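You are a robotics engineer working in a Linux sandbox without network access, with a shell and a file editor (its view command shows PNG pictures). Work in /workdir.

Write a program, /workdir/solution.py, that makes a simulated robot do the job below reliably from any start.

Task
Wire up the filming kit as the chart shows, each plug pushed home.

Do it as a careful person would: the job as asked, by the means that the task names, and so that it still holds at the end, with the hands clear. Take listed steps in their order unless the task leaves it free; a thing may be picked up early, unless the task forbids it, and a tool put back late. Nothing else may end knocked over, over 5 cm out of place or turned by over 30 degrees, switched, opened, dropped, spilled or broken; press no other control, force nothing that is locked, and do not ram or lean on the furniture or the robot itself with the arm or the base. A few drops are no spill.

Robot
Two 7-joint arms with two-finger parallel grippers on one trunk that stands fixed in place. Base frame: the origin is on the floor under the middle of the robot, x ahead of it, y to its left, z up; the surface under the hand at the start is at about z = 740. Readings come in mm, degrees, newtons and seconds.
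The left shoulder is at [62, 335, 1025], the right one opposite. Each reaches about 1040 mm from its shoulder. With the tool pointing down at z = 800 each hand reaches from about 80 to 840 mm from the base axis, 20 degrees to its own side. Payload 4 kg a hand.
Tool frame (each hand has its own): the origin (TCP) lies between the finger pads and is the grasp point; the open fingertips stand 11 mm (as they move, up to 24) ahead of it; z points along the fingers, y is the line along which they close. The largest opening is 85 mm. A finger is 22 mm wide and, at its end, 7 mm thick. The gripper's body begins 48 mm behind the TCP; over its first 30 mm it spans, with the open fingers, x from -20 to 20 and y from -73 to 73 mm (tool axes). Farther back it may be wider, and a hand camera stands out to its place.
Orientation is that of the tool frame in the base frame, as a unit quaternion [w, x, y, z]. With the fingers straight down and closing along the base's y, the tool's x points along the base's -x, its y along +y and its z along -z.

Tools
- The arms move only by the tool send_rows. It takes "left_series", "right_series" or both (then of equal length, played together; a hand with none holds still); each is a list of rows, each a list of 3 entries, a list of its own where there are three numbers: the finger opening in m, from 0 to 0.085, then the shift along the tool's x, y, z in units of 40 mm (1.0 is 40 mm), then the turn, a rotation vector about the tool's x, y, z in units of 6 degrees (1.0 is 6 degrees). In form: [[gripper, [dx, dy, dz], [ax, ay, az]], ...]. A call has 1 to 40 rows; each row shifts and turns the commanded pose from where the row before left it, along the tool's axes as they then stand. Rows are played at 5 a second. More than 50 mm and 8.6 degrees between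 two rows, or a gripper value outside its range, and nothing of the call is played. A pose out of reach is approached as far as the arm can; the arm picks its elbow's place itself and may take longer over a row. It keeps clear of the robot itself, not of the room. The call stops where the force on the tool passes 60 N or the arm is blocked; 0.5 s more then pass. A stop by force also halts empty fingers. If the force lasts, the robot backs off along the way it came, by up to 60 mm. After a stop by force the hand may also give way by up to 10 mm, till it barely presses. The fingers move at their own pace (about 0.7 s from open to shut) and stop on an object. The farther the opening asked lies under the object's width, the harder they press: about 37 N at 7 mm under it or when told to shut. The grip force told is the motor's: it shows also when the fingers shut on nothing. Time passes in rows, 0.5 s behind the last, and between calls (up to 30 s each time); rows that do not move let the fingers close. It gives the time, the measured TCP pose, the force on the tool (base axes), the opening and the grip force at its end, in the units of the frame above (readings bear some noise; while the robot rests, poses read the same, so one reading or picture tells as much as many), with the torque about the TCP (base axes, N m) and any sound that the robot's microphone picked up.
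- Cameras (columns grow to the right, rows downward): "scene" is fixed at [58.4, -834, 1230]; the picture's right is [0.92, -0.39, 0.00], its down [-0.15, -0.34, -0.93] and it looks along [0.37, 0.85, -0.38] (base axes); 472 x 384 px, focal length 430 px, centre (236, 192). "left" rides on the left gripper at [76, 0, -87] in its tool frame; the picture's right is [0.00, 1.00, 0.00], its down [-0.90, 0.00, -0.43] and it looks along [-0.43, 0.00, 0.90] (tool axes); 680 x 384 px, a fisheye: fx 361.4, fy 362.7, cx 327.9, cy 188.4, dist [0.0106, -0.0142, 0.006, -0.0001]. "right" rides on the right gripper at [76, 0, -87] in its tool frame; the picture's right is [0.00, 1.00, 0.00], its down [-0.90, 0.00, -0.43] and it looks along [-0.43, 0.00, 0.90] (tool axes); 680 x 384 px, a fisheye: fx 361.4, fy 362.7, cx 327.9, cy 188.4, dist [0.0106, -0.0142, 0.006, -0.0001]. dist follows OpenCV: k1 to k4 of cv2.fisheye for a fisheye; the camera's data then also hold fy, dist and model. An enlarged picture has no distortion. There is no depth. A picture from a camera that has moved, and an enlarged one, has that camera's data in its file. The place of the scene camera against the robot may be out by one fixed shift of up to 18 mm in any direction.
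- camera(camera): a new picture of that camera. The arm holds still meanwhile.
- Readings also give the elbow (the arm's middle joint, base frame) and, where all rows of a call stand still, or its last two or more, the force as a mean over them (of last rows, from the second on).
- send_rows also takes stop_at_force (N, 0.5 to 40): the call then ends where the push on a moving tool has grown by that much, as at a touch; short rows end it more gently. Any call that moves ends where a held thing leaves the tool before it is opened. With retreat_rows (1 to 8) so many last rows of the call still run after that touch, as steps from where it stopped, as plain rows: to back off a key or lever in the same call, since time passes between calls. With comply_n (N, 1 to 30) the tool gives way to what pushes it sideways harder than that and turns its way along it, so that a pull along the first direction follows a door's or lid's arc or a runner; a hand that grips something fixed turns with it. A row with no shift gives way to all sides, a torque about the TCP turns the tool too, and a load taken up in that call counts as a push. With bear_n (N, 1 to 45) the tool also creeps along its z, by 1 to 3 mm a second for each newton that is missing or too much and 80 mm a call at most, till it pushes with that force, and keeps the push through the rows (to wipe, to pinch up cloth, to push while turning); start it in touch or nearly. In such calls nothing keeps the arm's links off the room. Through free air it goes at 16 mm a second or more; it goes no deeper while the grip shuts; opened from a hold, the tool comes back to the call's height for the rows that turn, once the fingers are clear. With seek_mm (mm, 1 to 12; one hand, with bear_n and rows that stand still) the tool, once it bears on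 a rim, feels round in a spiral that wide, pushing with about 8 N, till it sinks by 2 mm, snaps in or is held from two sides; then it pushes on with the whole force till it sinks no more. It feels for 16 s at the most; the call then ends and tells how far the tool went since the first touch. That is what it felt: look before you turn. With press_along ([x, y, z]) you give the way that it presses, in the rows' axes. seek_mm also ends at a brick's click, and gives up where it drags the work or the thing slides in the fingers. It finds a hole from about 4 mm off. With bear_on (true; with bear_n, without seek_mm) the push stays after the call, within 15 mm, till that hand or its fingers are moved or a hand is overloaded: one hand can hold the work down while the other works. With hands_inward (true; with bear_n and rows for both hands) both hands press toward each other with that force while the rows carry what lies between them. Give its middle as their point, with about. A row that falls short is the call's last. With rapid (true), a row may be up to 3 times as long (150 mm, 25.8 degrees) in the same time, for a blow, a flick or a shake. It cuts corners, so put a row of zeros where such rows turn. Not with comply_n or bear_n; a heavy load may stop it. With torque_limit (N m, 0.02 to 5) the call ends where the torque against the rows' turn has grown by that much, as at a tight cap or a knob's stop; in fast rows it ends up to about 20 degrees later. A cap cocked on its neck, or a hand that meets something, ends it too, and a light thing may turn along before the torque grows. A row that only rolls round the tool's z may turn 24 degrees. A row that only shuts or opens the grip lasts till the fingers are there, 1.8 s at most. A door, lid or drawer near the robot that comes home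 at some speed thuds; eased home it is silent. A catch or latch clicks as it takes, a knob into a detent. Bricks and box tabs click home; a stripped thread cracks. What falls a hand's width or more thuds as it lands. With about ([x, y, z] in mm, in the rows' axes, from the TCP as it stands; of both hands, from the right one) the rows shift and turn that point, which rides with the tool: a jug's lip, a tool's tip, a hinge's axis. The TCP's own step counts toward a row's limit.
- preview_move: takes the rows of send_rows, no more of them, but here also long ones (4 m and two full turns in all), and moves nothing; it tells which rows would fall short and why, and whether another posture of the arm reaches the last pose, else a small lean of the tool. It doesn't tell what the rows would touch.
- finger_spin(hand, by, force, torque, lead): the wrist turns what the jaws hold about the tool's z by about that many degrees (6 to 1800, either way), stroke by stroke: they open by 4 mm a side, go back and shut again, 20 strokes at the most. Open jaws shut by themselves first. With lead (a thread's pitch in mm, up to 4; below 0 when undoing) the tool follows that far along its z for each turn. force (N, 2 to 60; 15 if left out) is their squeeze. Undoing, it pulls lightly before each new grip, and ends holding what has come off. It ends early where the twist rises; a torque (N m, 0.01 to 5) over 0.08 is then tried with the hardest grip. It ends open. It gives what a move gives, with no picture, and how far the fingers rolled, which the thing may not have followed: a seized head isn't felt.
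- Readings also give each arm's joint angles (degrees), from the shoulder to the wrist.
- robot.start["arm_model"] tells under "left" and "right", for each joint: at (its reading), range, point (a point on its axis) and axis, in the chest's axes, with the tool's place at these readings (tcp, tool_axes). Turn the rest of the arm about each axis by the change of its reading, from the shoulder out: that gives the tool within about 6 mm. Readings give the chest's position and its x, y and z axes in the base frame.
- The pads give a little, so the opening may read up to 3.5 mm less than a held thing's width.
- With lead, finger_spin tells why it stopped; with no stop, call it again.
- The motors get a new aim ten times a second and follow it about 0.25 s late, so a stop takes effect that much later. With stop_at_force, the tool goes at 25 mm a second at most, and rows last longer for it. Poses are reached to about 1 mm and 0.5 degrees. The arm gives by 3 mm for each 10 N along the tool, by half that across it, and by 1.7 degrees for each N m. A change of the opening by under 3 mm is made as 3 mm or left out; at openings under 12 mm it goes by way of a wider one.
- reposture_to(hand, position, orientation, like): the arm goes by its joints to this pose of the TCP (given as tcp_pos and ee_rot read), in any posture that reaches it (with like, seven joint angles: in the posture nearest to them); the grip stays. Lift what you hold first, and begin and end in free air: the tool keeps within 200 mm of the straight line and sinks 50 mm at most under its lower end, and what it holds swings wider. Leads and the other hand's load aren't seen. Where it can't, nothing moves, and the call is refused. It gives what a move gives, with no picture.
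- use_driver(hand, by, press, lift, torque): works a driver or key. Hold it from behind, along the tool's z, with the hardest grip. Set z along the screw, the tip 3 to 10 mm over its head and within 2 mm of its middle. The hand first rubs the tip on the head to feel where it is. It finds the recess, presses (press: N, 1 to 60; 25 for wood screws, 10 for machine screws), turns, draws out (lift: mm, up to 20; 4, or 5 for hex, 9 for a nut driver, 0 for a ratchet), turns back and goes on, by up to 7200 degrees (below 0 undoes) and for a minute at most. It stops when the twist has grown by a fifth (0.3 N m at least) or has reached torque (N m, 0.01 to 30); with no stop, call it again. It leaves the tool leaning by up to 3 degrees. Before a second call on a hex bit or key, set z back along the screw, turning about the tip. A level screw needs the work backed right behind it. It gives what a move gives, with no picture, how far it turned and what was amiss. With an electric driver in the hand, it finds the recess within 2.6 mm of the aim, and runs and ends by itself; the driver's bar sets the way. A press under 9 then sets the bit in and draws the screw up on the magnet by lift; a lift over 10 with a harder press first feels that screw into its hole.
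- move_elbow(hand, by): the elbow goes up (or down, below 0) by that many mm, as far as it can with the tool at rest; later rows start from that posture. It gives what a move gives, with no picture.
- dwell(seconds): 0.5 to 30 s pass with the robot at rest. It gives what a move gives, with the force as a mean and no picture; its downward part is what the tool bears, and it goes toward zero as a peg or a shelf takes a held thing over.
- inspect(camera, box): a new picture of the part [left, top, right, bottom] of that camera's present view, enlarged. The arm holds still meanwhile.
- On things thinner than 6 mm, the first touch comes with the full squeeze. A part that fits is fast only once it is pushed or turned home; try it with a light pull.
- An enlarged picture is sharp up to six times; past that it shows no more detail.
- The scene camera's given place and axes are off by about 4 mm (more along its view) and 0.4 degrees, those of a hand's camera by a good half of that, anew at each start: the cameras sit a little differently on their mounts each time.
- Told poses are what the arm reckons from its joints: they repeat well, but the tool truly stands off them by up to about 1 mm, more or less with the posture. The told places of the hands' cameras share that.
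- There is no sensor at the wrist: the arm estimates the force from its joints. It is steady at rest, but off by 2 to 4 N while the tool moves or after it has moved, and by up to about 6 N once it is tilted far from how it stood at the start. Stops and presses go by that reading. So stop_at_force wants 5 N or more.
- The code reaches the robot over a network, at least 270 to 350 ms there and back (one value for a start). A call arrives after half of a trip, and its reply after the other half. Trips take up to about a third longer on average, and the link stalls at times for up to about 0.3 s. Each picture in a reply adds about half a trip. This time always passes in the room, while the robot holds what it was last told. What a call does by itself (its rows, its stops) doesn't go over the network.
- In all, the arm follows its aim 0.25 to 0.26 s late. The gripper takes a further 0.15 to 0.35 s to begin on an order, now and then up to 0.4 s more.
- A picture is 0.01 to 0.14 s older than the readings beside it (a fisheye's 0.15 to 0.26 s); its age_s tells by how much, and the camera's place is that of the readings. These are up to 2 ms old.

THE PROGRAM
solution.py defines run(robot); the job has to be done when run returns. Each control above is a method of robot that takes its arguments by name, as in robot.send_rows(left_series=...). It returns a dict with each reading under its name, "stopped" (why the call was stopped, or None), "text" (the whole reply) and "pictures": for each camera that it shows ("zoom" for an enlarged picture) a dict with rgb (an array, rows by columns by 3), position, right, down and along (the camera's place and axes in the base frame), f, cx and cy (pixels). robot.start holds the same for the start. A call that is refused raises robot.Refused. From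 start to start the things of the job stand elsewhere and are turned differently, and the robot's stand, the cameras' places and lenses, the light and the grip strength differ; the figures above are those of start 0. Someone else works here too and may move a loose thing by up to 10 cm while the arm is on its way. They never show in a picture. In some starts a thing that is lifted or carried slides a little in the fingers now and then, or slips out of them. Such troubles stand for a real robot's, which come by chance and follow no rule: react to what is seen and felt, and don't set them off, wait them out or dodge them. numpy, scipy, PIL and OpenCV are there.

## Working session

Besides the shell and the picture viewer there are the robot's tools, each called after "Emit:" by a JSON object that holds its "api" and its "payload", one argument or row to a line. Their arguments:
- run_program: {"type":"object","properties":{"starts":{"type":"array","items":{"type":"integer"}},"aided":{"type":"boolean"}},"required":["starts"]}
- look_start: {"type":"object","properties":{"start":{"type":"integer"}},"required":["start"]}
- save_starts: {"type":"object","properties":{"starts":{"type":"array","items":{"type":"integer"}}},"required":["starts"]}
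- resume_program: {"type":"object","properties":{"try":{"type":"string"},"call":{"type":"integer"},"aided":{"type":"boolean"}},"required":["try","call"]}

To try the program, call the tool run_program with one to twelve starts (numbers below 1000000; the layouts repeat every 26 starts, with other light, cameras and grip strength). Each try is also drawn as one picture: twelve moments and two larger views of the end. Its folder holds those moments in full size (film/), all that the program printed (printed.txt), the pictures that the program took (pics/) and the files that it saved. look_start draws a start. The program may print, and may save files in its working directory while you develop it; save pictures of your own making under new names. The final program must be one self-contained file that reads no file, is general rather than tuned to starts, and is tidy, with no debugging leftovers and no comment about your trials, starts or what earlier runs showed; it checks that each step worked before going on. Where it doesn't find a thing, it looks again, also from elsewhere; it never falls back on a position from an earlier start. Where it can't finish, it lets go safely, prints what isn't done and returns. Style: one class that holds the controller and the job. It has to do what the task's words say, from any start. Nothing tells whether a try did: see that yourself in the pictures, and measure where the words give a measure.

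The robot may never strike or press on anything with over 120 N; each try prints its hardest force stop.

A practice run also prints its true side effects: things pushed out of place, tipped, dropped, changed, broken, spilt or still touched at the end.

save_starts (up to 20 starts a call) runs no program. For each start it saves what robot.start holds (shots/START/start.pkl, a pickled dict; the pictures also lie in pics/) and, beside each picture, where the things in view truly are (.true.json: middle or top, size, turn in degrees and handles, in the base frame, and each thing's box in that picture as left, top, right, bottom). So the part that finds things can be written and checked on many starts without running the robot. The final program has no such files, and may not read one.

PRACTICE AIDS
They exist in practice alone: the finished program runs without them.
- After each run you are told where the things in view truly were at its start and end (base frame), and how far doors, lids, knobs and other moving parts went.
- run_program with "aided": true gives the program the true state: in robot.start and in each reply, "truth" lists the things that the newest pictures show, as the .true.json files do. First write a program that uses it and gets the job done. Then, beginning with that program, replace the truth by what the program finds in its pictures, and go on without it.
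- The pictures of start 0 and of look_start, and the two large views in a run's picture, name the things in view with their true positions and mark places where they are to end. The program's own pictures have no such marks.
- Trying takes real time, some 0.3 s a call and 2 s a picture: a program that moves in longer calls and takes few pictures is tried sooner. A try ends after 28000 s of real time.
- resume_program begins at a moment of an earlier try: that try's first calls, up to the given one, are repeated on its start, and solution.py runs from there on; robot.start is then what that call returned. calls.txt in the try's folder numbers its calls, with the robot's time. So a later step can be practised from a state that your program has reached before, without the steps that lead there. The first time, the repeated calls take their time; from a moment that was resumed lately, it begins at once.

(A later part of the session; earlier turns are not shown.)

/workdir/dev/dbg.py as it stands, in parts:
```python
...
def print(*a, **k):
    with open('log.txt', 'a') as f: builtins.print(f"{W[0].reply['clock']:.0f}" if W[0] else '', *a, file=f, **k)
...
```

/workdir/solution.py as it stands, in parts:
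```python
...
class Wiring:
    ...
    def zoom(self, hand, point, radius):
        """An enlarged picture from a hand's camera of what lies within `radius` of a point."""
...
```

Emit:
{"api": "run_program", "payload": {
  "starts": [393385,118423,688919,97490,389695,92367,961530,239924,506460,727188,258792,934302]
}}

```text
start 393385: the program ran to its end; ended at 1209 s after 510 calls; force stops 0; side effects: none; picture: runs/037_start393385/film.png
truly, at the start (base frame, mm): red lead middle [418.0, -319.0, 743.0]; red plug middle [386.0, -185.0, 746.0], turned 1.0 degrees; red plug middle [446.0, -184.0, 746.0], turned 1.0 degrees; white lead middle [281.0, 310.0, 742.0]; white plug middle [301.0, 174.0, 744.0], turned -159.0 degrees; white plug middle [357.0, 196.0, 744.0], turned -159.0 degrees; blue lead middle [410.0, 182.0, 743.0]; blue plug middle [377.0, 45.0, 746.0], turned -174.0 degrees; blue plug middle [437.0, 51.0, 746.0], turned -174.0 degrees; yellow lead middle [496.0, -201.0, 743.0]; yellow plug middle [477.0, -62.0, 746.0], turned -4.0 degrees; yellow plug middle [536.0, -66.0, 746.0], turned -7.0 degrees
truly, at the end (base frame, mm): red lead middle [416.0, 329.0, 766.0]; red plug middle [535.0, 265.0, 790.0], turned -90.0 degrees; red plug middle [535.0, 395.0, 791.0], turned -90.0 degrees; white lead middle [404.0, 152.0, 764.0]; white plug middle [533.0, 90.0, 790.0], turned -90.0 degrees; white plug middle [533.0, 205.0, 790.0], turned -90.0 degrees; blue lead middle [425.0, -46.0, 780.0]; blue plug middle [534.0, -90.0, 790.0], turned 90.0 degrees; blue plug middle [534.0, 20.0, 790.0], turned -90.0 degrees; yellow lead middle [412.0, -215.0, 775.0]; yellow plug middle [537.0, -300.0, 790.0], turned -90.0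 degrees; yellow plug middle [537.0, -140.0, 790.0], turned 90.0 degrees
All eight plugs are home.

start 118423: the program ran to its end; ended at 1250 s after 523 calls; force stops 0; side effects: none; picture: runs/037_start118423/film.png
truly, at the start (base frame, mm): red lead middle [353.0, -281.0, 743.0]; red plug middle [362.0, -143.0, 746.0], turned -16.0 degrees; red plug middle [420.0, -160.0, 746.0], turned -16.0 degrees; white lead middle [456.0, 138.0, 743.0]; white plug middle [385.0, 21.0, 744.0], turned 161.0 degrees; white plug middle [442.0, 2.0, 744.0], turned 161.0 degrees; blue lead middle [520.0, 292.0, 743.0]; blue plug middle [471.0, 163.0, 746.0], turned 172.0 degrees; blue plug middle [530.0, 154.0, 746.0], turned 172.0 degrees; yellow lead middle [483.0, -196.0, 743.0]; yellow plug middle [486.0, -55.0, 746.0], turned -14.0 degrees; yellow plug middle [545.0, -69.0, 746.0], turned -14.0 degrees
truly, at the end (base frame, mm): red lead middle [455.0, 279.0, 765.0]; red plug middle [585.0, 345.0, 790.0], turned -90.0 degrees; red plug middle [585.0, 215.0, 790.0], turned -90.0 degrees; white lead middle [455.0, 93.0, 775.0]; white plug middle [583.0, 155.0, 790.0], turned -90.0 degrees; white plug middle [583.0, 40.0, 790.0], turned 90.0 degrees; blue lead middle [464.0, -83.0, 766.0]; blue plug middle [584.0, -30.0, 790.0], turned -90.0 degrees; blue plug middle [584.0, -140.0, 791.0], turned -90.0 degrees; yellow lead middle [460.0, -265.0, 775.0]; yellow plug middle [587.0, -350.0, 790.0], turned -90.0 degrees; yellow plug middle [587.0, -190.0, 790.0], turned 90.0 degrees
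All eight plugs are home.

start 688919: the program ran to its end; ended at 1201 s after 498 calls; force stops 0; side effects: none; picture: runs/037_start688919/film.png
truly, at the start (base frame, mm): red lead middle [402.0, -184.0, 743.0]; red plug middle [299.0, -91.0, 746.0], turned 36.0 degrees; red plug middle [348.0, -56.0, 746.0], turned 36.0 degrees; white lead middle [309.0, 330.0, 743.0]; white plug middle [293.0, 194.0, 744.0], turned -174.0 degrees; white plug middle [352.0, 200.0, 744.0], turned -174.0 degrees; blue lead middle [392.0, 161.0, 743.0]; blue plug middle [335.0, 32.0, 746.0], turned 176.0 degrees; blue plug middle [395.0, 27.0, 746.0], turned 176.0 degrees; yellow lead middle [498.0, -212.0, 744.0]; yellow plug middle [473.0, -85.0, 746.0], turned 15.0 degrees; yellow plug middle [531.0, -70.0, 746.0], turned 15.0 degrees
truly, at the end (base frame, mm): red lead middle [405.0, 332.0, 765.0]; red plug middle [535.0, 395.0, 790.0], turned -90.0 degrees; red plug middle [535.0, 265.0, 790.0], turned -90.0 degrees; white lead middle [404.0, 149.0, 764.0]; white plug middle [533.0, 90.0, 790.0], turned -90.0 degrees; white plug middle [533.0, 205.0, 790.0], turned -90.0 degrees; blue lead middle [425.0, -47.0, 779.0]; blue plug middle [534.0, -90.0, 790.0], turned 90.0 degrees; blue plug middle [534.0, 20.0, 790.0], turned -90.0 degrees; yellow lead middle [424.0, -223.0, 766.0]; yellow plug middle [537.0, -300.0, 790.0], turned -90.0 degrees; yellow plug middle [537.0, -140.0, 790.0], turned -90.0 degrees
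All eight plugs are home.

start 97490: the program ran to its end; ended at 1746 s after 712 calls; force stops 0; side effects: none; picture: runs/037_start97490/film.png
truly, at the start (base frame, mm): red lead middle [384.0, -115.0, 743.0]; red plug middle [362.0, 21.0, 746.0], turned -3.0 degrees; red plug middle [422.0, 18.0, 746.0], turned -3.0 degrees; white lead middle [352.0, 227.0, 743.0]; white plug middle [251.0, 133.0, 744.0], turned 146.0 degrees; white plug middle [301.0, 99.0, 744.0], turned 146.0 degrees; blue lead middle [468.0, 241.0, 744.0]; blue plug middle [429.0, 125.0, 746.0], turned 153.0 degrees; blue plug middle [482.0, 97.0, 746.0], turned 153.0 degrees; yellow lead middle [403.0, -258.0, 744.0]; yellow plug middle [406.0, -118.0, 746.0], turned -14.0 degrees; yellow plug middle [465.0, -131.0, 746.0], turned -13.0 degrees
truly, at the end (base frame, mm): red lead middle [357.0, 272.0, 776.0]; red plug middle [485.0, 215.0, 790.0], turned 90.0 degrees; red plug middle [485.0, 345.0, 790.0], turned -89.0 degrees; white lead middle [355.0, 93.0, 775.0]; white plug middle [483.0, 155.0, 790.0], turned -90.0 degrees; white plug middle [483.0, 40.0, 790.0], turned 90.0 degrees; blue lead middle [360.0, -69.0, 775.0]; blue plug middle [484.0, -30.0, 790.0], turned -91.0 degrees; blue plug middle [484.0, -140.0, 790.0], turned 90.0 degrees; yellow lead middle [371.0, -273.0, 766.0]; yellow plug middle [487.0, -350.0, 790.0], turned -90.0 degrees; yellow plug middle [487.0, -190.0, 790.0], turned -90.0 degrees
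Setback: nothing stayed in the fingers.
Setback: it has to be tried anew.
Setback: nothing stayed in the fingers.
Setback: it has to be tried anew.
Setback: the plug has slid too far in the fingers.
Setback: it has to be tried anew.
Setback: the plug has slid too far in the fingers.
Setback: it has to be tried anew.
Setback: no blue plug shows in MONITOR VIDEO.
Setback: it has to be tried anew.
All eight plugs are home.

start 389695: the program ran to its end; ended at 1187 s after 504 calls; force stops 0; side effects: none; picture: runs/037_start389695/film.png
truly, at the start (base frame, mm): red lead middle [312.0, -125.0, 743.0]; red plug middle [262.0, 4.0, 746.0], turned 9.0 degrees; red plug middle [322.0, 13.0, 746.0], turned 9.0 degrees; white lead middle [234.0, 215.0, 743.0]; white plug middle [249.0, 79.0, 744.0], turned -161.0 degrees; white plug middle [306.0, 99.0, 744.0], turned -161.0 degrees; blue lead middle [395.0, 233.0, 743.0]; blue plug middle [361.0, 99.0, 746.0], turned 179.0 degrees; blue plug middle [421.0, 97.0, 746.0], turned 179.0 degrees; yellow lead middle [434.0, -320.0, 743.0]; yellow plug middle [386.0, -189.0, 746.0], turned 9.0 degrees; yellow plug middle [446.0, -179.0, 746.0], turned 9.0 degrees; wiring chart middle [779.0, 32.0, 873.0], turned -88.0 degrees
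truly, at the end (base frame, mm): red lead middle [355.0, 282.0, 765.0]; red plug middle [485.0, 345.0, 790.0], turned -90.0 degrees; red plug middle [485.0, 215.0, 790.0], turned -90.0 degrees; white lead middle [355.0, 100.0, 774.0]; white plug middle [483.0, 155.0, 790.0], turned 90.0 degrees; white plug middle [483.0, 40.0, 790.0], turned -90.0 degrees; blue lead middle [363.0, -84.0, 765.0]; blue plug middle [484.0, -30.0, 790.0], turned -90.0 degrees; blue plug middle [484.0, -140.0, 790.0], turned -90.0 degrees; yellow lead middle [359.0, -264.0, 774.0]; yellow plug middle [487.0, -350.0, 790.0], turned -90.0 degrees; yellow plug middle [487.0, -190.0, 790.0], turned 90.0 degrees
All eight plugs are home.

start 92367: the program ran to its end; ended at 1264 s after 546 calls; force stops 0; side effects: none; picture: runs/037_start92367/film.png
truly, at the start (base frame, mm): red lead middle [307.0, -14.0, 743.0]; red plug middle [318.0, 124.0, 746.0], turned -17.0 degrees; red plug middle [376.0, 107.0, 746.0], turned -17.0 degrees; white lead middle [365.0, 320.0, 743.0]; white plug middle [307.0, 195.0, 744.0], turned 168.0 degrees; white plug middle [365.0, 183.0, 744.0], turned 168.0 degrees; blue lead middle [444.0, 263.0, 743.0]; blue plug middle [421.0, 127.0, 746.0], turned -177.0 degrees; blue plug middle [481.0, 130.0, 746.0], turned -177.0 degrees; yellow lead middle [463.0, -94.0, 743.0]; yellow plug middle [399.0, 31.0, 746.0], turned 15.0 degrees; yellow plug middle [456.0, 47.0, 746.0], turned 15.0 degrees
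truly, at the end (base frame, mm): red lead middle [406.0, 372.0, 775.0]; red plug middle [535.0, 315.0, 790.0], turned 90.0 degrees; red plug middle [535.0, 445.0, 790.0], turned -90.0 degrees; white lead middle [404.0, 199.0, 764.0]; white plug middle [533.0, 140.0, 790.0], turned -90.0 degrees; white plug middle [533.0, 255.0, 790.0], turned -90.0 degrees; blue lead middle [414.0, 22.0, 764.0]; blue plug middle [535.0, 70.0, 790.0], turned -90.0 degrees; blue plug middle [534.0, -40.0, 789.0], turned -90.0 degrees; yellow lead middle [410.0, -162.0, 773.0]; yellow plug middle [537.0, -250.0, 790.0], turned -90.0 degrees; yellow plug middle [537.0, -90.0, 790.0], turned 90.0 degrees
All eight plugs are home.

start 961530: the program ran to its end; ended at 1162 s after 508 calls; force stops 0; side effects: none; picture: runs/037_start961530/film.png
truly, at the start (base frame, mm): red lead middle [320.0, -211.0, 745.0]; red plug middle [289.0, -76.0, 746.0], turned 1.0 degrees; red plug middle [348.0, -76.0, 746.0], turned -2.0 degrees; white lead middle [305.0, 164.0, 743.0]; white plug middle [355.0, 37.0, 744.0], turned -146.0 degrees; white plug middle [405.0, 71.0, 744.0], turned -146.0 degrees; blue lead middle [472.0, 350.0, 743.0]; blue plug middle [435.0, 217.0, 746.0], turned 177.0 degrees; blue plug middle [495.0, 213.0, 746.0], turned 177.0 degrees; yellow lead middle [384.0, -227.0, 743.0]; yellow plug middle [409.0, -89.0, 746.0], turned -22.0 degrees; yellow plug middle [465.0, -112.0, 746.0], turned -22.0 degrees
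truly, at the end (base frame, mm): red lead middle [408.0, 342.0, 774.0]; red plug middle [535.0, 265.0, 790.0], turned -90.0 degrees; red plug middle [535.0, 395.0, 790.0], turned 91.0 degrees; white lead middle [405.0, 143.0, 776.0]; white plug middle [533.0, 205.0, 790.0], turned -90.0 degrees; white plug middle [533.0, 90.0, 790.0], turned 90.0 degrees; blue lead middle [414.0, -34.0, 765.0]; blue plug middle [534.0, 20.0, 790.0], turned -90.0 degrees; blue plug middle [534.0, -90.0, 790.0], turned -90.0 degrees; yellow lead middle [407.0, -223.0, 765.0]; yellow plug middle [537.0, -140.0, 790.0], turned -90.0 degrees; yellow plug middle [537.0, -300.0, 790.0], turned -90.0 degrees
All eight plugs are home.

start 239924: the program ran to its end; ended at 1315 s after 565 calls; force stops 0; side effects: none; picture: runs/037_start239924/film.png
truly, at the start (base frame, mm): red lead middle [441.0, -336.0, 743.0]; red plug middle [394.0, -206.0, 746.0], turned 7.0 degrees; red plug middle [453.0, -198.0, 746.0], turned 7.0 degrees; white lead middle [426.0, 311.0, 743.0]; white plug middle [391.0, 179.0, 744.0], turned 178.0 degrees; white plug middle [451.0, 177.0, 744.0], turned 178.0 degrees; blue lead middle [478.0, 187.0, 744.0]; blue plug middle [420.0, 69.0, 746.0], turned 155.0 degrees; blue plug middle [474.0, 45.0, 746.0], turned 155.0 degrees; yellow lead middle [364.0, -210.0, 745.0]; yellow plug middle [378.0, -72.0, 746.0], turned -16.0 degrees; yellow plug middle [435.0, -90.0, 746.0], turned -16.0 degrees
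truly, at the end (base frame, mm): red lead middle [421.0, 241.0, 774.0]; red plug middle [535.0, 345.0, 790.0], turned 90.0 degrees; red plug middle [535.0, 215.0, 790.0], turned -89.0 degrees; white lead middle [404.0, 91.0, 764.0]; white plug middle [533.0, 40.0, 790.0], turned -90.0 degrees; white plug middle [533.0, 155.0, 790.0], turned -90.0 degrees; blue lead middle [408.0, -109.0, 764.0]; blue plug middle [534.0, -140.0, 790.0], turned -90.0 degrees; blue plug middle [534.0, -30.0, 790.0], turned -90.0 degrees; yellow lead middle [406.0, -272.0, 765.0]; yellow plug middle [537.0, -190.0, 790.0], turned -90.0 degrees; yellow plug middle [537.0, -350.0, 790.0], turned -90.0 degrees
All eight plugs are home.

start 506460: the program ran to its end; ended at 1194 s after 487 calls; force stops 0; side effects: none; picture: runs/037_start506460/film.png
truly, at the start (base frame, mm): red lead middle [355.0, -349.0, 743.0]; red plug middle [332.0, -212.0, 746.0], turned -3.0 degrees; red plug middle [393.0, -215.0, 746.0], turned -3.0 degrees; white lead middle [438.0, 152.0, 743.0]; white plug middle [364.0, 41.0, 744.0], turned 155.0 degrees; white plug middle [418.0, 16.0, 744.0], turned 155.0 degrees; blue lead middle [281.0, 234.0, 743.0]; blue plug middle [290.0, 96.0, 746.0], turned -164.0 degrees; blue plug middle [347.0, 113.0, 746.0], turned -164.0 degrees; yellow lead middle [352.0, -194.0, 743.0]; yellow plug middle [372.0, -55.0, 746.0], turned -20.0 degrees; yellow plug middle [429.0, -76.0, 746.0], turned -20.0 degrees; wiring chart middle [690.0, -119.0, 873.0], turned -89.0 degrees
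truly, at the end (base frame, mm): red lead middle [367.0, 280.0, 765.0]; red plug middle [485.0, 214.0, 790.0], turned -88.0 degrees; red plug middle [485.0, 345.0, 790.0], turned -90.0 degrees; white lead middle [355.0, 86.0, 765.0]; white plug middle [483.0, 40.0, 790.0], turned -91.0 degrees; white plug middle [483.0, 155.0, 791.0], turned -90.0 degrees; blue lead middle [374.0, -100.0, 779.0]; blue plug middle [484.0, -140.0, 790.0], turned 90.0 degrees; blue plug middle [484.0, -30.0, 790.0], turned -90.0 degrees; yellow lead middle [361.0, -264.0, 775.0]; yellow plug middle [487.0, -350.0, 790.0], turned -90.0 degrees; yellow plug middle [487.0, -190.0, 790.0], turned 90.0 degrees
All eight plugs are home.

start 727188: the program ran to its end; ended at 1350 s after 566 calls; force stops 0; side effects: none; picture: runs/037_start727188/film.png
truly, at the start (base frame, mm): red lead middle [344.0, -244.0, 743.0]; red plug middle [283.0, -119.0, 746.0], turned 13.0 degrees; red plug middle [342.0, -105.0, 746.0], turned 13.0 degrees; white lead middle [341.0, 205.0, 743.0]; white plug middle [343.0, 68.0, 744.0], turned -167.0 degrees; white plug middle [401.0, 82.0, 744.0], turned -167.0 degrees; blue lead middle [408.0, 325.0, 743.0]; blue plug middle [436.0, 189.0, 746.0], turned -156.0 degrees; blue plug middle [491.0, 214.0, 746.0], turned -156.0 degrees; yellow lead middle [509.0, -117.0, 743.0]; yellow plug middle [543.0, -19.0, 746.0], turned 3.0 degrees; yellow plug middle [602.0, -16.0, 746.0], turned 3.0 degrees
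truly, at the end (base frame, mm): red lead middle [407.0, 339.0, 774.0]; red plug middle [535.0, 265.0, 790.0], turned -90.0 degrees; red plug middle [535.0, 395.0, 790.0], turned 89.0 degrees; white lead middle [405.0, 151.0, 774.0]; white plug middle [533.0, 205.0, 790.0], turned 90.0 degrees; white plug middle [533.0, 90.0, 790.0], turned -90.0 degrees; blue lead middle [413.0, -33.0, 765.0]; blue plug middle [534.0, 20.0, 790.0], turned -90.0 degrees; blue plug middle [534.0, -90.0, 790.0], turned -90.0 degrees; yellow lead middle [433.0, -177.0, 765.0]; yellow plug middle [537.0, -140.0, 790.0], turned -90.0 degrees; yellow plug middle [537.0, -300.0, 790.0], turned -90.0 degrees
All eight plugs are home.

start 258792: the program ran to its end; ended at 1197 s after 504 calls; force stops 0; side effects: none; picture: runs/037_start258792/film.png
truly, at the start (base frame, mm): red lead middle [250.0, -219.0, 743.0]; red plug middle [264.0, -81.0, 746.0], turned -18.0 degrees; red plug middle [321.0, -100.0, 746.0], turned -18.0 degrees; white lead middle [302.0, 191.0, 743.0]; white plug middle [271.0, 58.0, 744.0], turned 180.0 degrees; white plug middle [331.0, 58.0, 744.0], turned 180.0 degrees; blue lead middle [435.0, 319.0, 743.0]; blue plug middle [405.0, 188.0, 746.0], turned 173.0 degrees; blue plug middle [465.0, 181.0, 746.0], turned 174.0 degrees; yellow lead middle [361.0, -160.0, 743.0]; yellow plug middle [357.0, -20.0, 746.0], turned -11.0 degrees; yellow plug middle [416.0, -31.0, 746.0], turned -11.0 degrees; wiring chart middle [736.0, 17.0, 873.0], turned -100.0 degrees
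truly, at the end (base frame, mm): red lead middle [366.0, 332.0, 766.0]; red plug middle [485.0, 265.0, 790.0], turned -90.0 degrees; red plug middle [485.0, 395.0, 790.0], turned -90.0 degrees; white lead middle [354.0, 152.0, 764.0]; white plug middle [483.0, 90.0, 790.0], turned -90.0 degrees; white plug middle [483.0, 205.0, 790.0], turned -90.0 degrees; blue lead middle [364.0, -31.0, 765.0]; blue plug middle [484.0, 20.0, 790.0], turned -90.0 degrees; blue plug middle [484.0, -90.0, 790.0], turned -90.0 degrees; yellow lead middle [359.0, -214.0, 775.0]; yellow plug middle [487.0, -300.0, 790.0], turned -90.0 degrees; yellow plug middle [487.0, -140.0, 790.0], turned 90.0 degrees
All eight plugs are home.

start 934302: the program ran to its end; ended at 1322 s after 534 calls; force stops 0; side effects: none; picture: runs/037_start934302/film.png
truly, at the start (base frame, mm): red lead middle [334.0, -373.0, 744.0]; red plug middle [325.0, -235.0, 746.0], turned -8.0 degrees; red plug middle [384.0, -244.0, 746.0], turned -10.0 degrees; white lead middle [328.0, 94.0, 743.0]; white plug middle [279.0, -13.0, 744.0], turned 144.0 degrees; white plug middle [328.0, -48.0, 744.0], turned 144.0 degrees; blue lead middle [430.0, 230.0, 743.0]; blue plug middle [363.0, 116.0, 746.0], turned 153.0 degrees; blue plug middle [417.0, 89.0, 746.0], turned 153.0 degrees; yellow lead middle [387.0, -245.0, 743.0]; yellow plug middle [406.0, -106.0, 746.0], turned -20.0 degrees; yellow plug middle [463.0, -126.0, 746.0], turned -20.0 degrees; wiring chart middle [709.0, -27.0, 873.0], turned -93.0 degrees
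truly, at the end (base frame, mm): red lead middle [374.0, 244.0, 778.0]; red plug middle [485.0, 295.0, 790.0], turned 90.0 degrees; red plug middle [485.0, 165.0, 790.0], turned -90.0 degrees; white lead middle [367.0, 52.0, 765.0]; white plug middle [483.0, 105.0, 790.0], turned -90.0 degrees; white plug middle [483.0, -10.0, 790.0], turned -90.0 degrees; blue lead middle [368.0, -134.0, 764.0]; blue plug middle [484.0, -190.0, 790.0], turned -90.0 degrees; blue plug middle [484.0, -80.0, 790.0], turned -90.0 degrees; yellow lead middle [361.0, -315.0, 775.0]; yellow plug middle [487.0, -400.0, 790.0], turned -90.0 degrees; yellow plug middle [487.0, -240.0, 790.0], turned 90.0 degrees
All eight plugs are home.
```

```bash
cd /workdir; md5sum solution.py final_036.py; ls runs | tail -3; r=runs/037_start97490; ls $r/pics/*zoom.png | wc -l; python3 - <<'P'
import cv2,glob,numpy as np
fs=sorted(glob.glob('/workdir/runs/037_start97490/pics/*zoom.png'))
ims=[]
for f in fs[36:96]:
    im=cv2.resize(cv2.imread(f),(170,170)); cv2.putText(im,f.split('/')[-1][:3],(2,14),0,0.5,(0,255,0),2); ims.append(im)
ims+=[np.zeros_like(ims[0])]*(-len(ims)%10)
cv2.imwrite('/workdir/v/a.png',np.vstack([np.hstack(ims[i:i+10]) for i in range(0,len(ims),10)]))
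P
```

```text
e65da0a741164cf51e2b852bfbddcc46  solution.py
e65da0a741164cf51e2b852bfbddcc46  final_036.py
037_start934302
037_start961530
037_start97490
109
```

View /workdir/v/a.png

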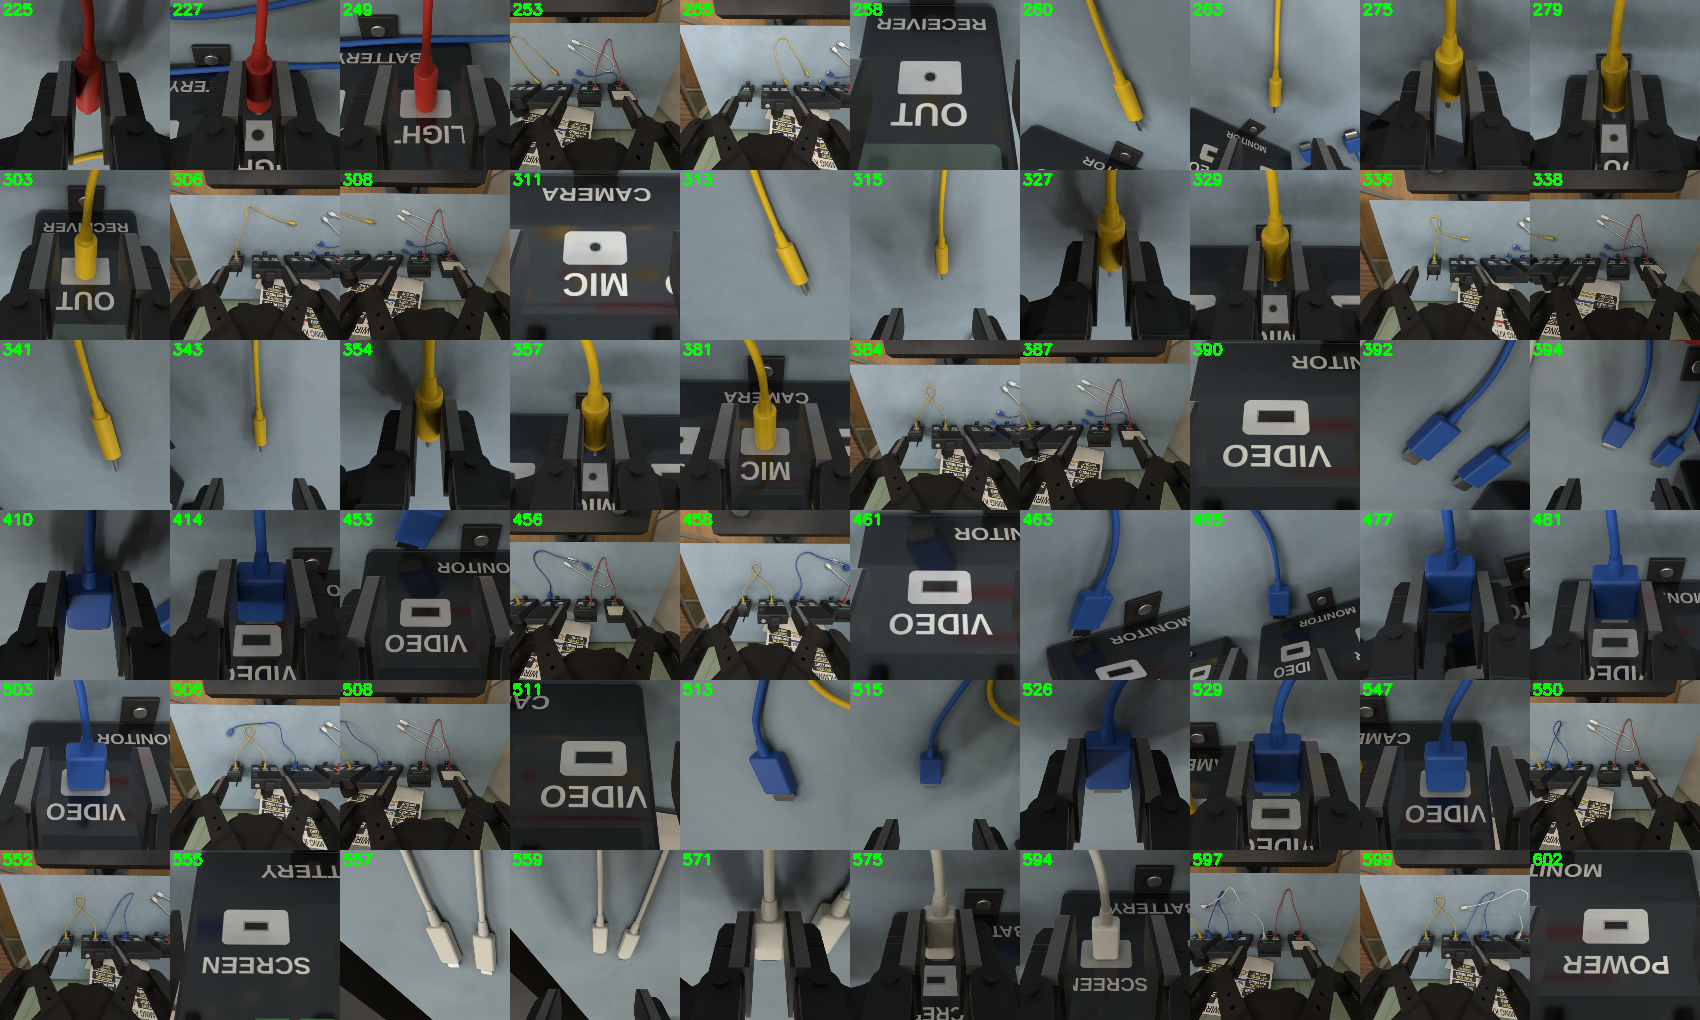

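Emit:
{"api": "run_program", "payload": {
  "starts": [213702,985790,538625,967653,320947,188580,986285,333125,647534,179020,946313,119985]
}}

```text
start 213702: the program ran to its end; ended at 1313 s after 545 calls; force stops 0; side effects: none; picture: runs/038_start213702/film.png
truly, at the start (base frame, mm): red lead middle [303.0, -229.0, 743.0]; red plug middle [337.0, -95.0, 746.0], turned -27.0 degrees; red plug middle [391.0, -122.0, 746.0], turned -27.0 degrees; white lead middle [303.0, 178.0, 743.0]; white plug middle [275.0, 44.0, 744.0], turned -179.0 degrees; white plug middle [335.0, 44.0, 744.0], turned -179.0 degrees; blue lead middle [440.0, 151.0, 743.0]; blue plug middle [407.0, 17.0, 746.0], turned 179.0 degrees; blue plug middle [467.0, 15.0, 746.0], turned 179.0 degrees; yellow lead middle [440.0, -396.0, 743.0]; yellow plug middle [378.0, -283.0, 746.0], turned 33.0 degrees; yellow plug middle [428.0, -251.0, 746.0], turned 33.0 degrees; wiring chart middle [772.0, -58.0, 873.0], turned -90.0 degrees
truly, at the end (base frame, mm): red lead middle [358.0, 170.0, 776.0]; red plug middle [485.0, 115.0, 790.0], turned 89.0 degrees; red plug middle [485.0, 245.0, 790.0], turned -90.0 degrees; white lead middle [355.0, -7.0, 775.0]; white plug middle [483.0, 55.0, 790.0], turned -90.0 degrees; white plug middle [483.0, -60.0, 790.0], turned 90.0 degrees; blue lead middle [373.0, -169.0, 778.0]; blue plug middle [484.0, -240.0, 790.0], turned -90.0 degrees; blue plug middle [484.0, -130.0, 790.0], turned 90.0 degrees; yellow lead middle [362.0, -373.0, 776.0]; yellow plug middle [487.0, -450.0, 790.0], turned -90.0 degrees; yellow plug middle [487.0, -290.0, 790.0], turned 90.0 degrees
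Setback: the plug has slid too far in the fingers.
Setback: it has to be tried anew.
All eight plugs are home.

start 985790: the program ran to its end; ended at 1400 s after 589 calls; force stops 0; side effects: none; picture: runs/038_start985790/film.png
truly, at the start (base frame, mm): red lead middle [367.0, -380.0, 744.0]; red plug middle [259.0, -297.0, 746.0], turned 43.0 degrees; red plug middle [295.0, -263.0, 746.0], turned 37.0 degrees; white lead middle [388.0, 201.0, 744.0]; white plug middle [289.0, 108.0, 744.0], turned 150.0 degrees; white plug middle [341.0, 71.0, 745.0], turned 148.0 degrees; blue lead middle [392.0, 130.0, 744.0]; blue plug middle [383.0, -9.0, 746.0], turned -170.0 degrees; blue plug middle [443.0, 2.0, 746.0], turned -173.0 degrees; yellow lead middle [417.0, -354.0, 744.0]; yellow plug middle [402.0, -214.0, 746.0], turned -5.0 degrees; yellow plug middle [461.0, -221.0, 746.0], turned -7.0 degrees; wiring chart middle [769.0, -164.0, 873.0], turned -94.0 degrees
truly, at the end (base frame, mm): red lead middle [376.0, 195.0, 781.0]; red plug middle [485.0, 245.0, 790.0], turned 90.0 degrees; red plug middle [485.0, 115.0, 790.0], turned -90.0 degrees; white lead middle [355.0, 1.0, 773.0]; white plug middle [483.0, 55.0, 790.0], turned 91.0 degrees; white plug middle [483.0, -60.0, 790.0], turned -90.0 degrees; blue lead middle [354.0, -188.0, 764.0]; blue plug middle [484.0, -240.0, 790.0], turned -90.0 degrees; blue plug middle [484.0, -130.0, 790.0], turned -90.0 degrees; yellow lead middle [359.0, -363.0, 774.0]; yellow plug middle [487.0, -450.0, 790.0], turned -91.0 degrees; yellow plug middle [487.0, -290.0, 790.0], turned 90.0 degrees
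All eight plugs are home.

start 538625: the program ran to its end; ended at 1202 s after 524 calls; force stops 0; side effects: none; picture: runs/038_start538625/film.png
truly, at the start (base frame, mm): red lead middle [419.0, -267.0, 743.0]; red plug middle [443.0, -131.0, 746.0], turned -22.0 degrees; red plug middle [498.0, -154.0, 746.0], turned -22.0 degrees; white lead middle [344.0, 255.0, 743.0]; white plug middle [330.0, 119.0, 744.0], turned -173.0 degrees; white plug middle [390.0, 126.0, 744.0], turned -173.0 degrees; blue lead middle [423.0, 268.0, 743.0]; blue plug middle [432.0, 130.0, 746.0], turned -164.0 degrees; blue plug middle [489.0, 146.0, 746.0], turned -164.0 degrees; yellow lead middle [519.0, -144.0, 743.0]; yellow plug middle [478.0, -34.0, 746.0], turned 36.0 degrees; yellow plug middle [527.0, 2.0, 746.0], turned 36.0 degrees
truly, at the end (base frame, mm): red lead middle [455.0, 331.0, 765.0]; red plug middle [585.0, 395.0, 790.0], turned -90.0 degrees; red plug middle [585.0, 265.0, 790.0], turned -90.0 degrees; white lead middle [454.0, 149.0, 764.0]; white plug middle [583.0, 90.0, 790.0], turned -90.0 degrees; white plug middle [583.0, 205.0, 790.0], turned -90.0 degrees; blue lead middle [473.0, -50.0, 779.0]; blue plug middle [584.0, -90.0, 790.0], turned 90.0 degrees; blue plug middle [584.0, 20.0, 790.0], turned -90.0 degrees; yellow lead middle [467.0, -229.0, 777.0]; yellow plug middle [587.0, -300.0, 790.0], turned -90.0 degrees; yellow plug middle [587.0, -140.0, 790.0], turned 90.0 degrees
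All eight plugs are home.

start 967653: the program ran to its end; ended at 1194 s after 512 calls; force stops 0; side effects: none; picture: runs/038_start967653/film.png
truly, at the start (base frame, mm): red lead middle [337.0, -201.0, 743.0]; red plug middle [331.0, -63.0, 746.0], turned -10.0 degrees; red plug middle [391.0, -73.0, 746.0], turned -10.0 degrees; white lead middle [405.0, 156.0, 743.0]; white plug middle [346.0, 32.0, 744.0], turned 167.0 degrees; white plug middle [405.0, 19.0, 744.0], turned 167.0 degrees; blue lead middle [542.0, 221.0, 743.0]; blue plug middle [466.0, 106.0, 746.0], turned 159.0 degrees; blue plug middle [522.0, 84.0, 746.0], turned 159.0 degrees; yellow lead middle [525.0, -199.0, 743.0]; yellow plug middle [531.0, -59.0, 746.0], turned -15.0 degrees; yellow plug middle [589.0, -74.0, 746.0], turned -15.0 degrees
truly, at the end (base frame, mm): red lead middle [466.0, 278.0, 765.0]; red plug middle [585.0, 215.0, 790.0], turned -90.0 degrees; red plug middle [585.0, 345.0, 790.0], turned -90.0 degrees; white lead middle [455.0, 93.0, 775.0]; white plug middle [583.0, 155.0, 790.0], turned -90.0 degrees; white plug middle [583.0, 40.0, 790.0], turned 90.0 degrees; blue lead middle [464.0, -85.0, 765.0]; blue plug middle [584.0, -31.0, 789.0], turned -90.0 degrees; blue plug middle [584.0, -141.0, 790.0], turned -90.0 degrees; yellow lead middle [459.0, -265.0, 775.0]; yellow plug middle [587.0, -350.0, 790.0], turned -90.0 degrees; yellow plug middle [587.0, -190.0, 790.0], turned 90.0 degrees
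All eight plugs are home.

start 320947: the program ran to its end; ended at 1236 s after 531 calls; force stops 0; side effects: none; picture: runs/038_start320947/film.png
truly, at the start (base frame, mm): red lead middle [356.0, -254.0, 744.0]; red plug middle [257.0, -157.0, 746.0], turned 35.0 degrees; red plug middle [308.0, -124.0, 746.0], turned 32.0 degrees; white lead middle [369.0, 236.0, 743.0]; white plug middle [329.0, 103.0, 744.0], turned 176.0 degrees; white plug middle [390.0, 104.0, 745.0], turned 174.0 degrees; blue lead middle [394.0, 98.0, 743.0]; blue plug middle [394.0, -41.0, 746.0], turned -167.0 degrees; blue plug middle [452.0, -28.0, 746.0], turned -167.0 degrees; yellow lead middle [344.0, -283.0, 745.0]; yellow plug middle [390.0, -150.0, 746.0], turned -31.0 degrees; yellow plug middle [440.0, -181.0, 746.0], turned -39.0 degrees; wiring chart middle [774.0, -103.0, 873.0], turned -94.0 degrees
truly, at the end (base frame, mm): red lead middle [357.0, 171.0, 769.0]; red plug middle [485.0, 115.0, 790.0], turned 90.0 degrees; red plug middle [485.0, 245.0, 790.0], turned -90.0 degrees; white lead middle [364.0, -8.0, 765.0]; white plug middle [483.0, 54.0, 791.0], turned -89.0 degrees; white plug middle [483.0, -60.0, 790.0], turned -90.0 degrees; blue lead middle [355.0, -187.0, 763.0]; blue plug middle [484.0, -240.0, 790.0], turned -90.0 degrees; blue plug middle [484.0, -130.0, 790.0], turned -90.0 degrees; yellow lead middle [361.0, -362.0, 776.0]; yellow plug middle [487.0, -290.0, 790.0], turned -90.0 degrees; yellow plug middle [487.0, -450.0, 790.0], turned 90.0 degrees
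All eight plugs are home.

start 188580: the program ran to its end; ended at 1255 s after 508 calls; force stops 0; side effects: none; picture: runs/038_start188580/film.png
truly, at the start (base frame, mm): red lead middle [518.0, -379.0, 743.0]; red plug middle [492.0, -243.0, 746.0], turned -2.0 degrees; red plug middle [553.0, -245.0, 746.0], turned -2.0 degrees; white lead middle [419.0, 167.0, 743.0]; white plug middle [400.0, 63.0, 744.0], turned 147.0 degrees; white plug middle [450.0, 30.0, 744.0], turned 147.0 degrees; blue lead middle [534.0, 243.0, 743.0]; blue plug middle [451.0, 142.0, 746.0], turned 142.0 degrees; blue plug middle [498.0, 105.0, 746.0], turned 142.0 degrees; yellow lead middle [512.0, -155.0, 744.0]; yellow plug middle [463.0, -39.0, 746.0], turned 10.0 degrees; yellow plug middle [522.0, -28.0, 746.0], turned 10.0 degrees
truly, at the end (base frame, mm): red lead middle [467.0, 282.0, 765.0]; red plug middle [585.0, 215.0, 790.0], turned -90.0 degrees; red plug middle [585.0, 345.0, 790.0], turned -91.0 degrees; white lead middle [474.0, 88.0, 764.0]; white plug middle [583.0, 155.0, 790.0], turned -91.0 degrees; white plug middle [583.0, 40.0, 790.0], turned -90.0 degrees; blue lead middle [464.0, -85.0, 763.0]; blue plug middle [584.0, -30.0, 789.0], turned -90.0 degrees; blue plug middle [584.0, -140.0, 789.0], turned -90.0 degrees; yellow lead middle [468.0, -248.0, 777.0]; yellow plug middle [587.0, -350.0, 790.0], turned -90.0 degrees; yellow plug middle [587.0, -190.0, 790.0], turned 90.0 degrees
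All eight plugs are home.

start 986285: the program ran to its end; ended at 1247 s after 529 calls; force stops 0; side effects: none; picture: runs/038_start986285/film.png
truly, at the start (base frame, mm): red lead middle [398.0, -186.0, 743.0]; red plug middle [394.0, -48.0, 746.0], turned -11.0 degrees; red plug middle [453.0, -59.0, 746.0], turned -11.0 degrees; white lead middle [524.0, 217.0, 743.0]; white plug middle [506.0, 81.0, 744.0], turned -175.0 degrees; white plug middle [565.0, 86.0, 744.0], turned -175.0 degrees; blue lead middle [408.0, 164.0, 743.0]; blue plug middle [392.0, 26.0, 746.0], turned -174.0 degrees; blue plug middle [452.0, 32.0, 746.0], turned -174.0 degrees; yellow lead middle [552.0, -205.0, 743.0]; yellow plug middle [524.0, -67.0, 746.0], turned -1.0 degrees; yellow plug middle [584.0, -68.0, 746.0], turned -1.0 degrees
truly, at the end (base frame, mm): red lead middle [505.0, 324.0, 765.0]; red plug middle [635.0, 395.0, 790.0], turned -90.0 degrees; red plug middle [635.0, 265.0, 790.0], turned -90.0 degrees; white lead middle [504.0, 152.0, 764.0]; white plug middle [633.0, 90.0, 789.0], turned -90.0 degrees; white plug middle [633.0, 205.0, 790.0], turned -90.0 degrees; blue lead middle [505.0, -31.0, 775.0]; blue plug middle [634.0, 20.0, 790.0], turned 90.0 degrees; blue plug middle [634.0, -90.0, 790.0], turned -90.0 degrees; yellow lead middle [507.0, -218.0, 765.0]; yellow plug middle [637.0, -140.0, 790.0], turned -90.0 degrees; yellow plug middle [637.0, -300.0, 790.0], turned -90.0 degrees
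All eight plugs are home.

start 333125: the program ran to its end; ended at 1477 s after 624 calls; force stops 0; side effects: none; picture: runs/038_start333125/film.png
truly, at the start (base frame, mm): red lead middle [313.0, -223.0, 744.0]; red plug middle [251.0, -97.0, 746.0], turned 15.0 degrees; red plug middle [311.0, -85.0, 746.0], turned 13.0 degrees; white lead middle [235.0, 170.0, 742.0]; white plug middle [272.0, 39.0, 744.0], turned -152.0 degrees; white plug middle [325.0, 67.0, 744.0], turned -152.0 degrees; blue lead middle [464.0, 210.0, 743.0]; blue plug middle [434.0, 104.0, 746.0], turned 144.0 degrees; blue plug middle [482.0, 69.0, 746.0], turned 144.0 degrees; yellow lead middle [371.0, -272.0, 744.0]; yellow plug middle [357.0, -132.0, 746.0], turned -6.0 degrees; yellow plug middle [417.0, -138.0, 746.0], turned -7.0 degrees; wiring chart middle [689.0, -84.0, 873.0], turned -94.0 degrees
truly, at the end (base frame, mm): red lead middle [360.0, 287.0, 758.0]; red plug middle [485.0, 345.0, 790.0], turned -90.0 degrees; red plug middle [485.0, 215.0, 790.0], turned -90.0 degrees; white lead middle [354.0, 101.0, 764.0]; white plug middle [483.0, 40.0, 790.0], turned -90.0 degrees; white plug middle [483.0, 155.0, 790.0], turned -90.0 degrees; blue lead middle [446.0, -155.0, 765.0]; blue plug middle [484.0, -30.0, 790.0], turned -90.0 degrees; blue plug middle [484.0, -140.0, 791.0], turned -90.0 degrees; yellow lead middle [362.0, -266.0, 773.0]; yellow plug middle [487.0, -350.0, 790.0], turned -90.0 degrees; yellow plug middle [487.0, -190.0, 790.0], turned 90.0 degrees
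Setback: nothing stayed in the fingers.
Setback: it has to be tried anew.
Setback: nothing stayed in the fingers.
Setback: it has to be tried anew.
All eight plugs are home.

start 647534: the program ran to its end; ended at 1363 s after 564 calls; force stops 0; side effects: none; picture: runs/038_start647534/film.png
truly, at the start (base frame, mm): red lead middle [227.0, -324.0, 743.0]; red plug middle [237.0, -186.0, 746.0], turned -17.0 degrees; red plug middle [295.0, -203.0, 746.0], turned -17.0 degrees; white lead middle [357.0, 116.0, 743.0]; white plug middle [322.0, -17.0, 744.0], turned 178.0 degrees; white plug middle [382.0, -19.0, 744.0], turned 178.0 degrees; blue lead middle [461.0, 173.0, 744.0]; blue plug middle [406.0, 61.0, 746.0], turned 149.0 degrees; blue plug middle [457.0, 30.0, 746.0], turned 149.0 degrees; yellow lead middle [434.0, -315.0, 743.0]; yellow plug middle [365.0, -200.0, 746.0], turned 28.0 degrees; yellow plug middle [418.0, -171.0, 746.0], turned 28.0 degrees; wiring chart middle [706.0, -120.0, 873.0], turned -72.0 degrees
truly, at the end (base frame, mm): red lead middle [355.0, 226.0, 765.0]; red plug middle [485.0, 295.0, 790.0], turned -90.0 degrees; red plug middle [485.0, 165.0, 790.0], turned -90.0 degrees; white lead middle [364.0, 47.0, 766.0]; white plug middle [483.0, 105.0, 790.0], turned -90.0 degrees; white plug middle [483.0, -10.0, 790.0], turned -90.0 degrees; blue lead middle [362.0, -132.0, 777.0]; blue plug middle [484.0, -80.0, 790.0], turned -90.0 degrees; blue plug middle [484.0, -190.0, 790.0], turned 90.0 degrees; yellow lead middle [362.0, -322.0, 776.0]; yellow plug middle [487.0, -400.0, 790.0], turned -90.0 degrees; yellow plug middle [487.0, -240.0, 790.0], turned 90.0 degrees
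All eight plugs are home.

start 179020: the program ran to its end; ended at 1235 s after 526 calls; force stops 0; side effects: none; picture: runs/038_start179020/film.png
truly, at the start (base frame, mm): red lead middle [278.0, -293.0, 743.0]; red plug middle [244.0, -158.0, 746.0], turned 2.0 degrees; red plug middle [304.0, -157.0, 746.0], turned 2.0 degrees; white lead middle [241.0, 131.0, 742.0]; white plug middle [288.0, 3.0, 744.0], turned -147.0 degrees; white plug middle [339.0, 35.0, 744.0], turned -147.0 degrees; blue lead middle [446.0, 292.0, 743.0]; blue plug middle [386.0, 176.0, 746.0], turned 154.0 degrees; blue plug middle [440.0, 150.0, 746.0], turned 154.0 degrees; yellow lead middle [451.0, -179.0, 743.0]; yellow plug middle [411.0, -52.0, 746.0], turned 17.0 degrees; yellow plug middle [469.0, -35.0, 746.0], turned 17.0 degrees
truly, at the end (base frame, mm): red lead middle [372.0, 327.0, 765.0]; red plug middle [485.0, 395.0, 790.0], turned -90.0 degrees; red plug middle [485.0, 265.0, 790.0], turned -89.0 degrees; white lead middle [354.0, 152.0, 765.0]; white plug middle [483.0, 90.0, 790.0], turned -91.0 degrees; white plug middle [483.0, 205.0, 790.0], turned -90.0 degrees; blue lead middle [365.0, -36.0, 764.0]; blue plug middle [484.0, 20.0, 790.0], turned -90.0 degrees; blue plug middle [484.0, -90.0, 790.0], turned -90.0 degrees; yellow lead middle [372.0, -225.0, 765.0]; yellow plug middle [487.0, -300.0, 790.0], turned -90.0 degrees; yellow plug middle [487.0, -140.0, 790.0], turned -90.0 degrees
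Setback: nothing stayed in the fingers.
Setback: it has to be tried anew.
All eight plugs are home.

start 946313: the program ran to its end; ended at 1186 s after 517 calls; force stops 0; side effects: none; picture: runs/038_start946313/film.png
truly, at the start (base frame, mm): red lead middle [343.0, -66.0, 743.0]; red plug middle [320.0, 71.0, 746.0], turned -3.0 degrees; red plug middle [380.0, 68.0, 746.0], turned -3.0 degrees; white lead middle [333.0, 276.0, 743.0]; white plug middle [307.0, 141.0, 744.0], turned -178.0 degrees; white plug middle [367.0, 143.0, 744.0], turned -178.0 degrees; blue lead middle [497.0, 332.0, 743.0]; blue plug middle [474.0, 201.0, 746.0], turned 175.0 degrees; blue plug middle [534.0, 195.0, 746.0], turned 175.0 degrees; yellow lead middle [483.0, -109.0, 743.0]; yellow plug middle [451.0, 27.0, 746.0], turned 1.0 degrees; yellow plug middle [511.0, 28.0, 746.0], turned 1.0 degrees
truly, at the end (base frame, mm): red lead middle [409.0, 387.0, 774.0]; red plug middle [535.0, 315.0, 790.0], turned -90.0 degrees; red plug middle [535.0, 445.0, 790.0], turned 91.0 degrees; white lead middle [404.0, 201.0, 765.0]; white plug middle [533.0, 140.0, 790.0], turned -90.0 degrees; white plug middle [533.0, 255.0, 790.0], turned -90.0 degrees; blue lead middle [414.0, 15.0, 765.0]; blue plug middle [534.0, 70.0, 790.0], turned -89.0 degrees; blue plug middle [534.0, -40.0, 790.0], turned -90.0 degrees; yellow lead middle [410.0, -165.0, 775.0]; yellow plug middle [537.0, -250.0, 790.0], turned -90.0 degrees; yellow plug middle [537.0, -90.0, 790.0], turned 90.0 degrees
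All eight plugs are home.

start 119985: the program ran to its end; ended at 1440 s after 610 calls; force stops 0; side effects: none; picture: runs/038_start119985/film.png
truly, at the start (base frame, mm): red lead middle [392.0, -241.0, 743.0]; red plug middle [296.0, -141.0, 746.0], turned 32.0 degrees; red plug middle [347.0, -110.0, 746.0], turned 32.0 degrees; white lead middle [411.0, 172.0, 744.0]; white plug middle [319.0, 84.0, 744.0], turned 156.0 degrees; white plug middle [362.0, 35.0, 744.0], turned 148.0 degrees; blue lead middle [458.0, 244.0, 743.0]; blue plug middle [379.0, 131.0, 746.0], turned 157.0 degrees; blue plug middle [435.0, 108.0, 746.0], turned 155.0 degrees; yellow lead middle [496.0, -243.0, 743.0]; yellow plug middle [421.0, -135.0, 746.0], turned 33.0 degrees; yellow plug middle [471.0, -102.0, 746.0], turned 33.0 degrees
truly, at the end (base frame, mm): red lead middle [407.0, 334.0, 775.0]; red plug middle [535.0, 265.0, 790.0], turned -90.0 degrees; red plug middle [535.0, 395.0, 790.0], turned 91.0 degrees; white lead middle [405.0, 143.0, 776.0]; white plug middle [533.0, 205.0, 790.0], turned -90.0 degrees; white plug middle [533.0, 90.0, 790.0], turned 90.0 degrees; blue lead middle [415.0, -41.0, 765.0]; blue plug middle [534.0, 20.0, 790.0], turned -90.0 degrees; blue plug middle [534.0, -90.0, 790.0], turned -90.0 degrees; yellow lead middle [413.0, -217.0, 779.0]; yellow plug middle [537.0, -300.0, 790.0], turned -90.0 degrees; yellow plug middle [537.0, -140.0, 790.0], turned 90.0 degrees
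Setback: nothing stayed in the fingers.
Setback: it has to be tried anew.
All eight plugs are home.
```

```bash
cd /workdir && md5sum solution.py final_036.py && python3 -c "import ast;t=ast.parse(open('solution.py').read());print([ (type(n).__name__, n.name) for n in t.body if hasattr(n,'name')])" && wc -l solution.py
```

```text
e65da0a741164cf51e2b852bfbddcc46  solution.py
e65da0a741164cf51e2b852bfbddcc46  final_036.py
[('FunctionDef', 'wrap'), ('FunctionDef', 'turn'), ('FunctionDef', 'turn_between'), ('FunctionDef', 'tool_axes'), ('FunctionDef', 'heading'), ('FunctionDef', 'pitch_of'), ('FunctionDef', 'resting'), ('FunctionDef', 'compose'), ('FunctionDef', 'invert'), ('FunctionDef', 'shifted'), ('FunctionDef', 'between'), ('FunctionDef', 'aloft'), ('FunctionDef', 'high_way'), ('FunctionDef', 'dragged'), ('FunctionDef', 'reach_over'), ('FunctionDef', 'elbow_place'), ('FunctionDef', 'posture'), ('FunctionDef', 'hand_boxes'), ('FunctionDef', 'hand_corners'), ('FunctionDef', 'make_view'), ('FunctionDef', 'project'), ('FunctionDef', 'back_project'), ('FunctionDef', 'at_level'), ('FunctionDef', 'find_edges'), ('FunctionDef', 'fit_outline'), ('FunctionDef', 'find_plates'), ('FunctionDef', 'merge'), ('FunctionDef', 'fit_plate'), ('FunctionDef', 'plug_solids'), ('FunctionDef', 'fit_plug'), ('FunctionDef', 'map_table'), ('FunctionDef', 'look_up'), ('FunctionDef', 'ghost'), ('FunctionDef', 'best_plan'), ('FunctionDef', 'other_leads'), ('FunctionDef', 'lead_layer'), ('FunctionDef', 'find_plugs'), ('FunctionDef', 'trace'), ('FunctionDef', 'settle'), ('ClassDef', 'Wiring'), ('FunctionDef', 'run')]
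1430 solution.py
```

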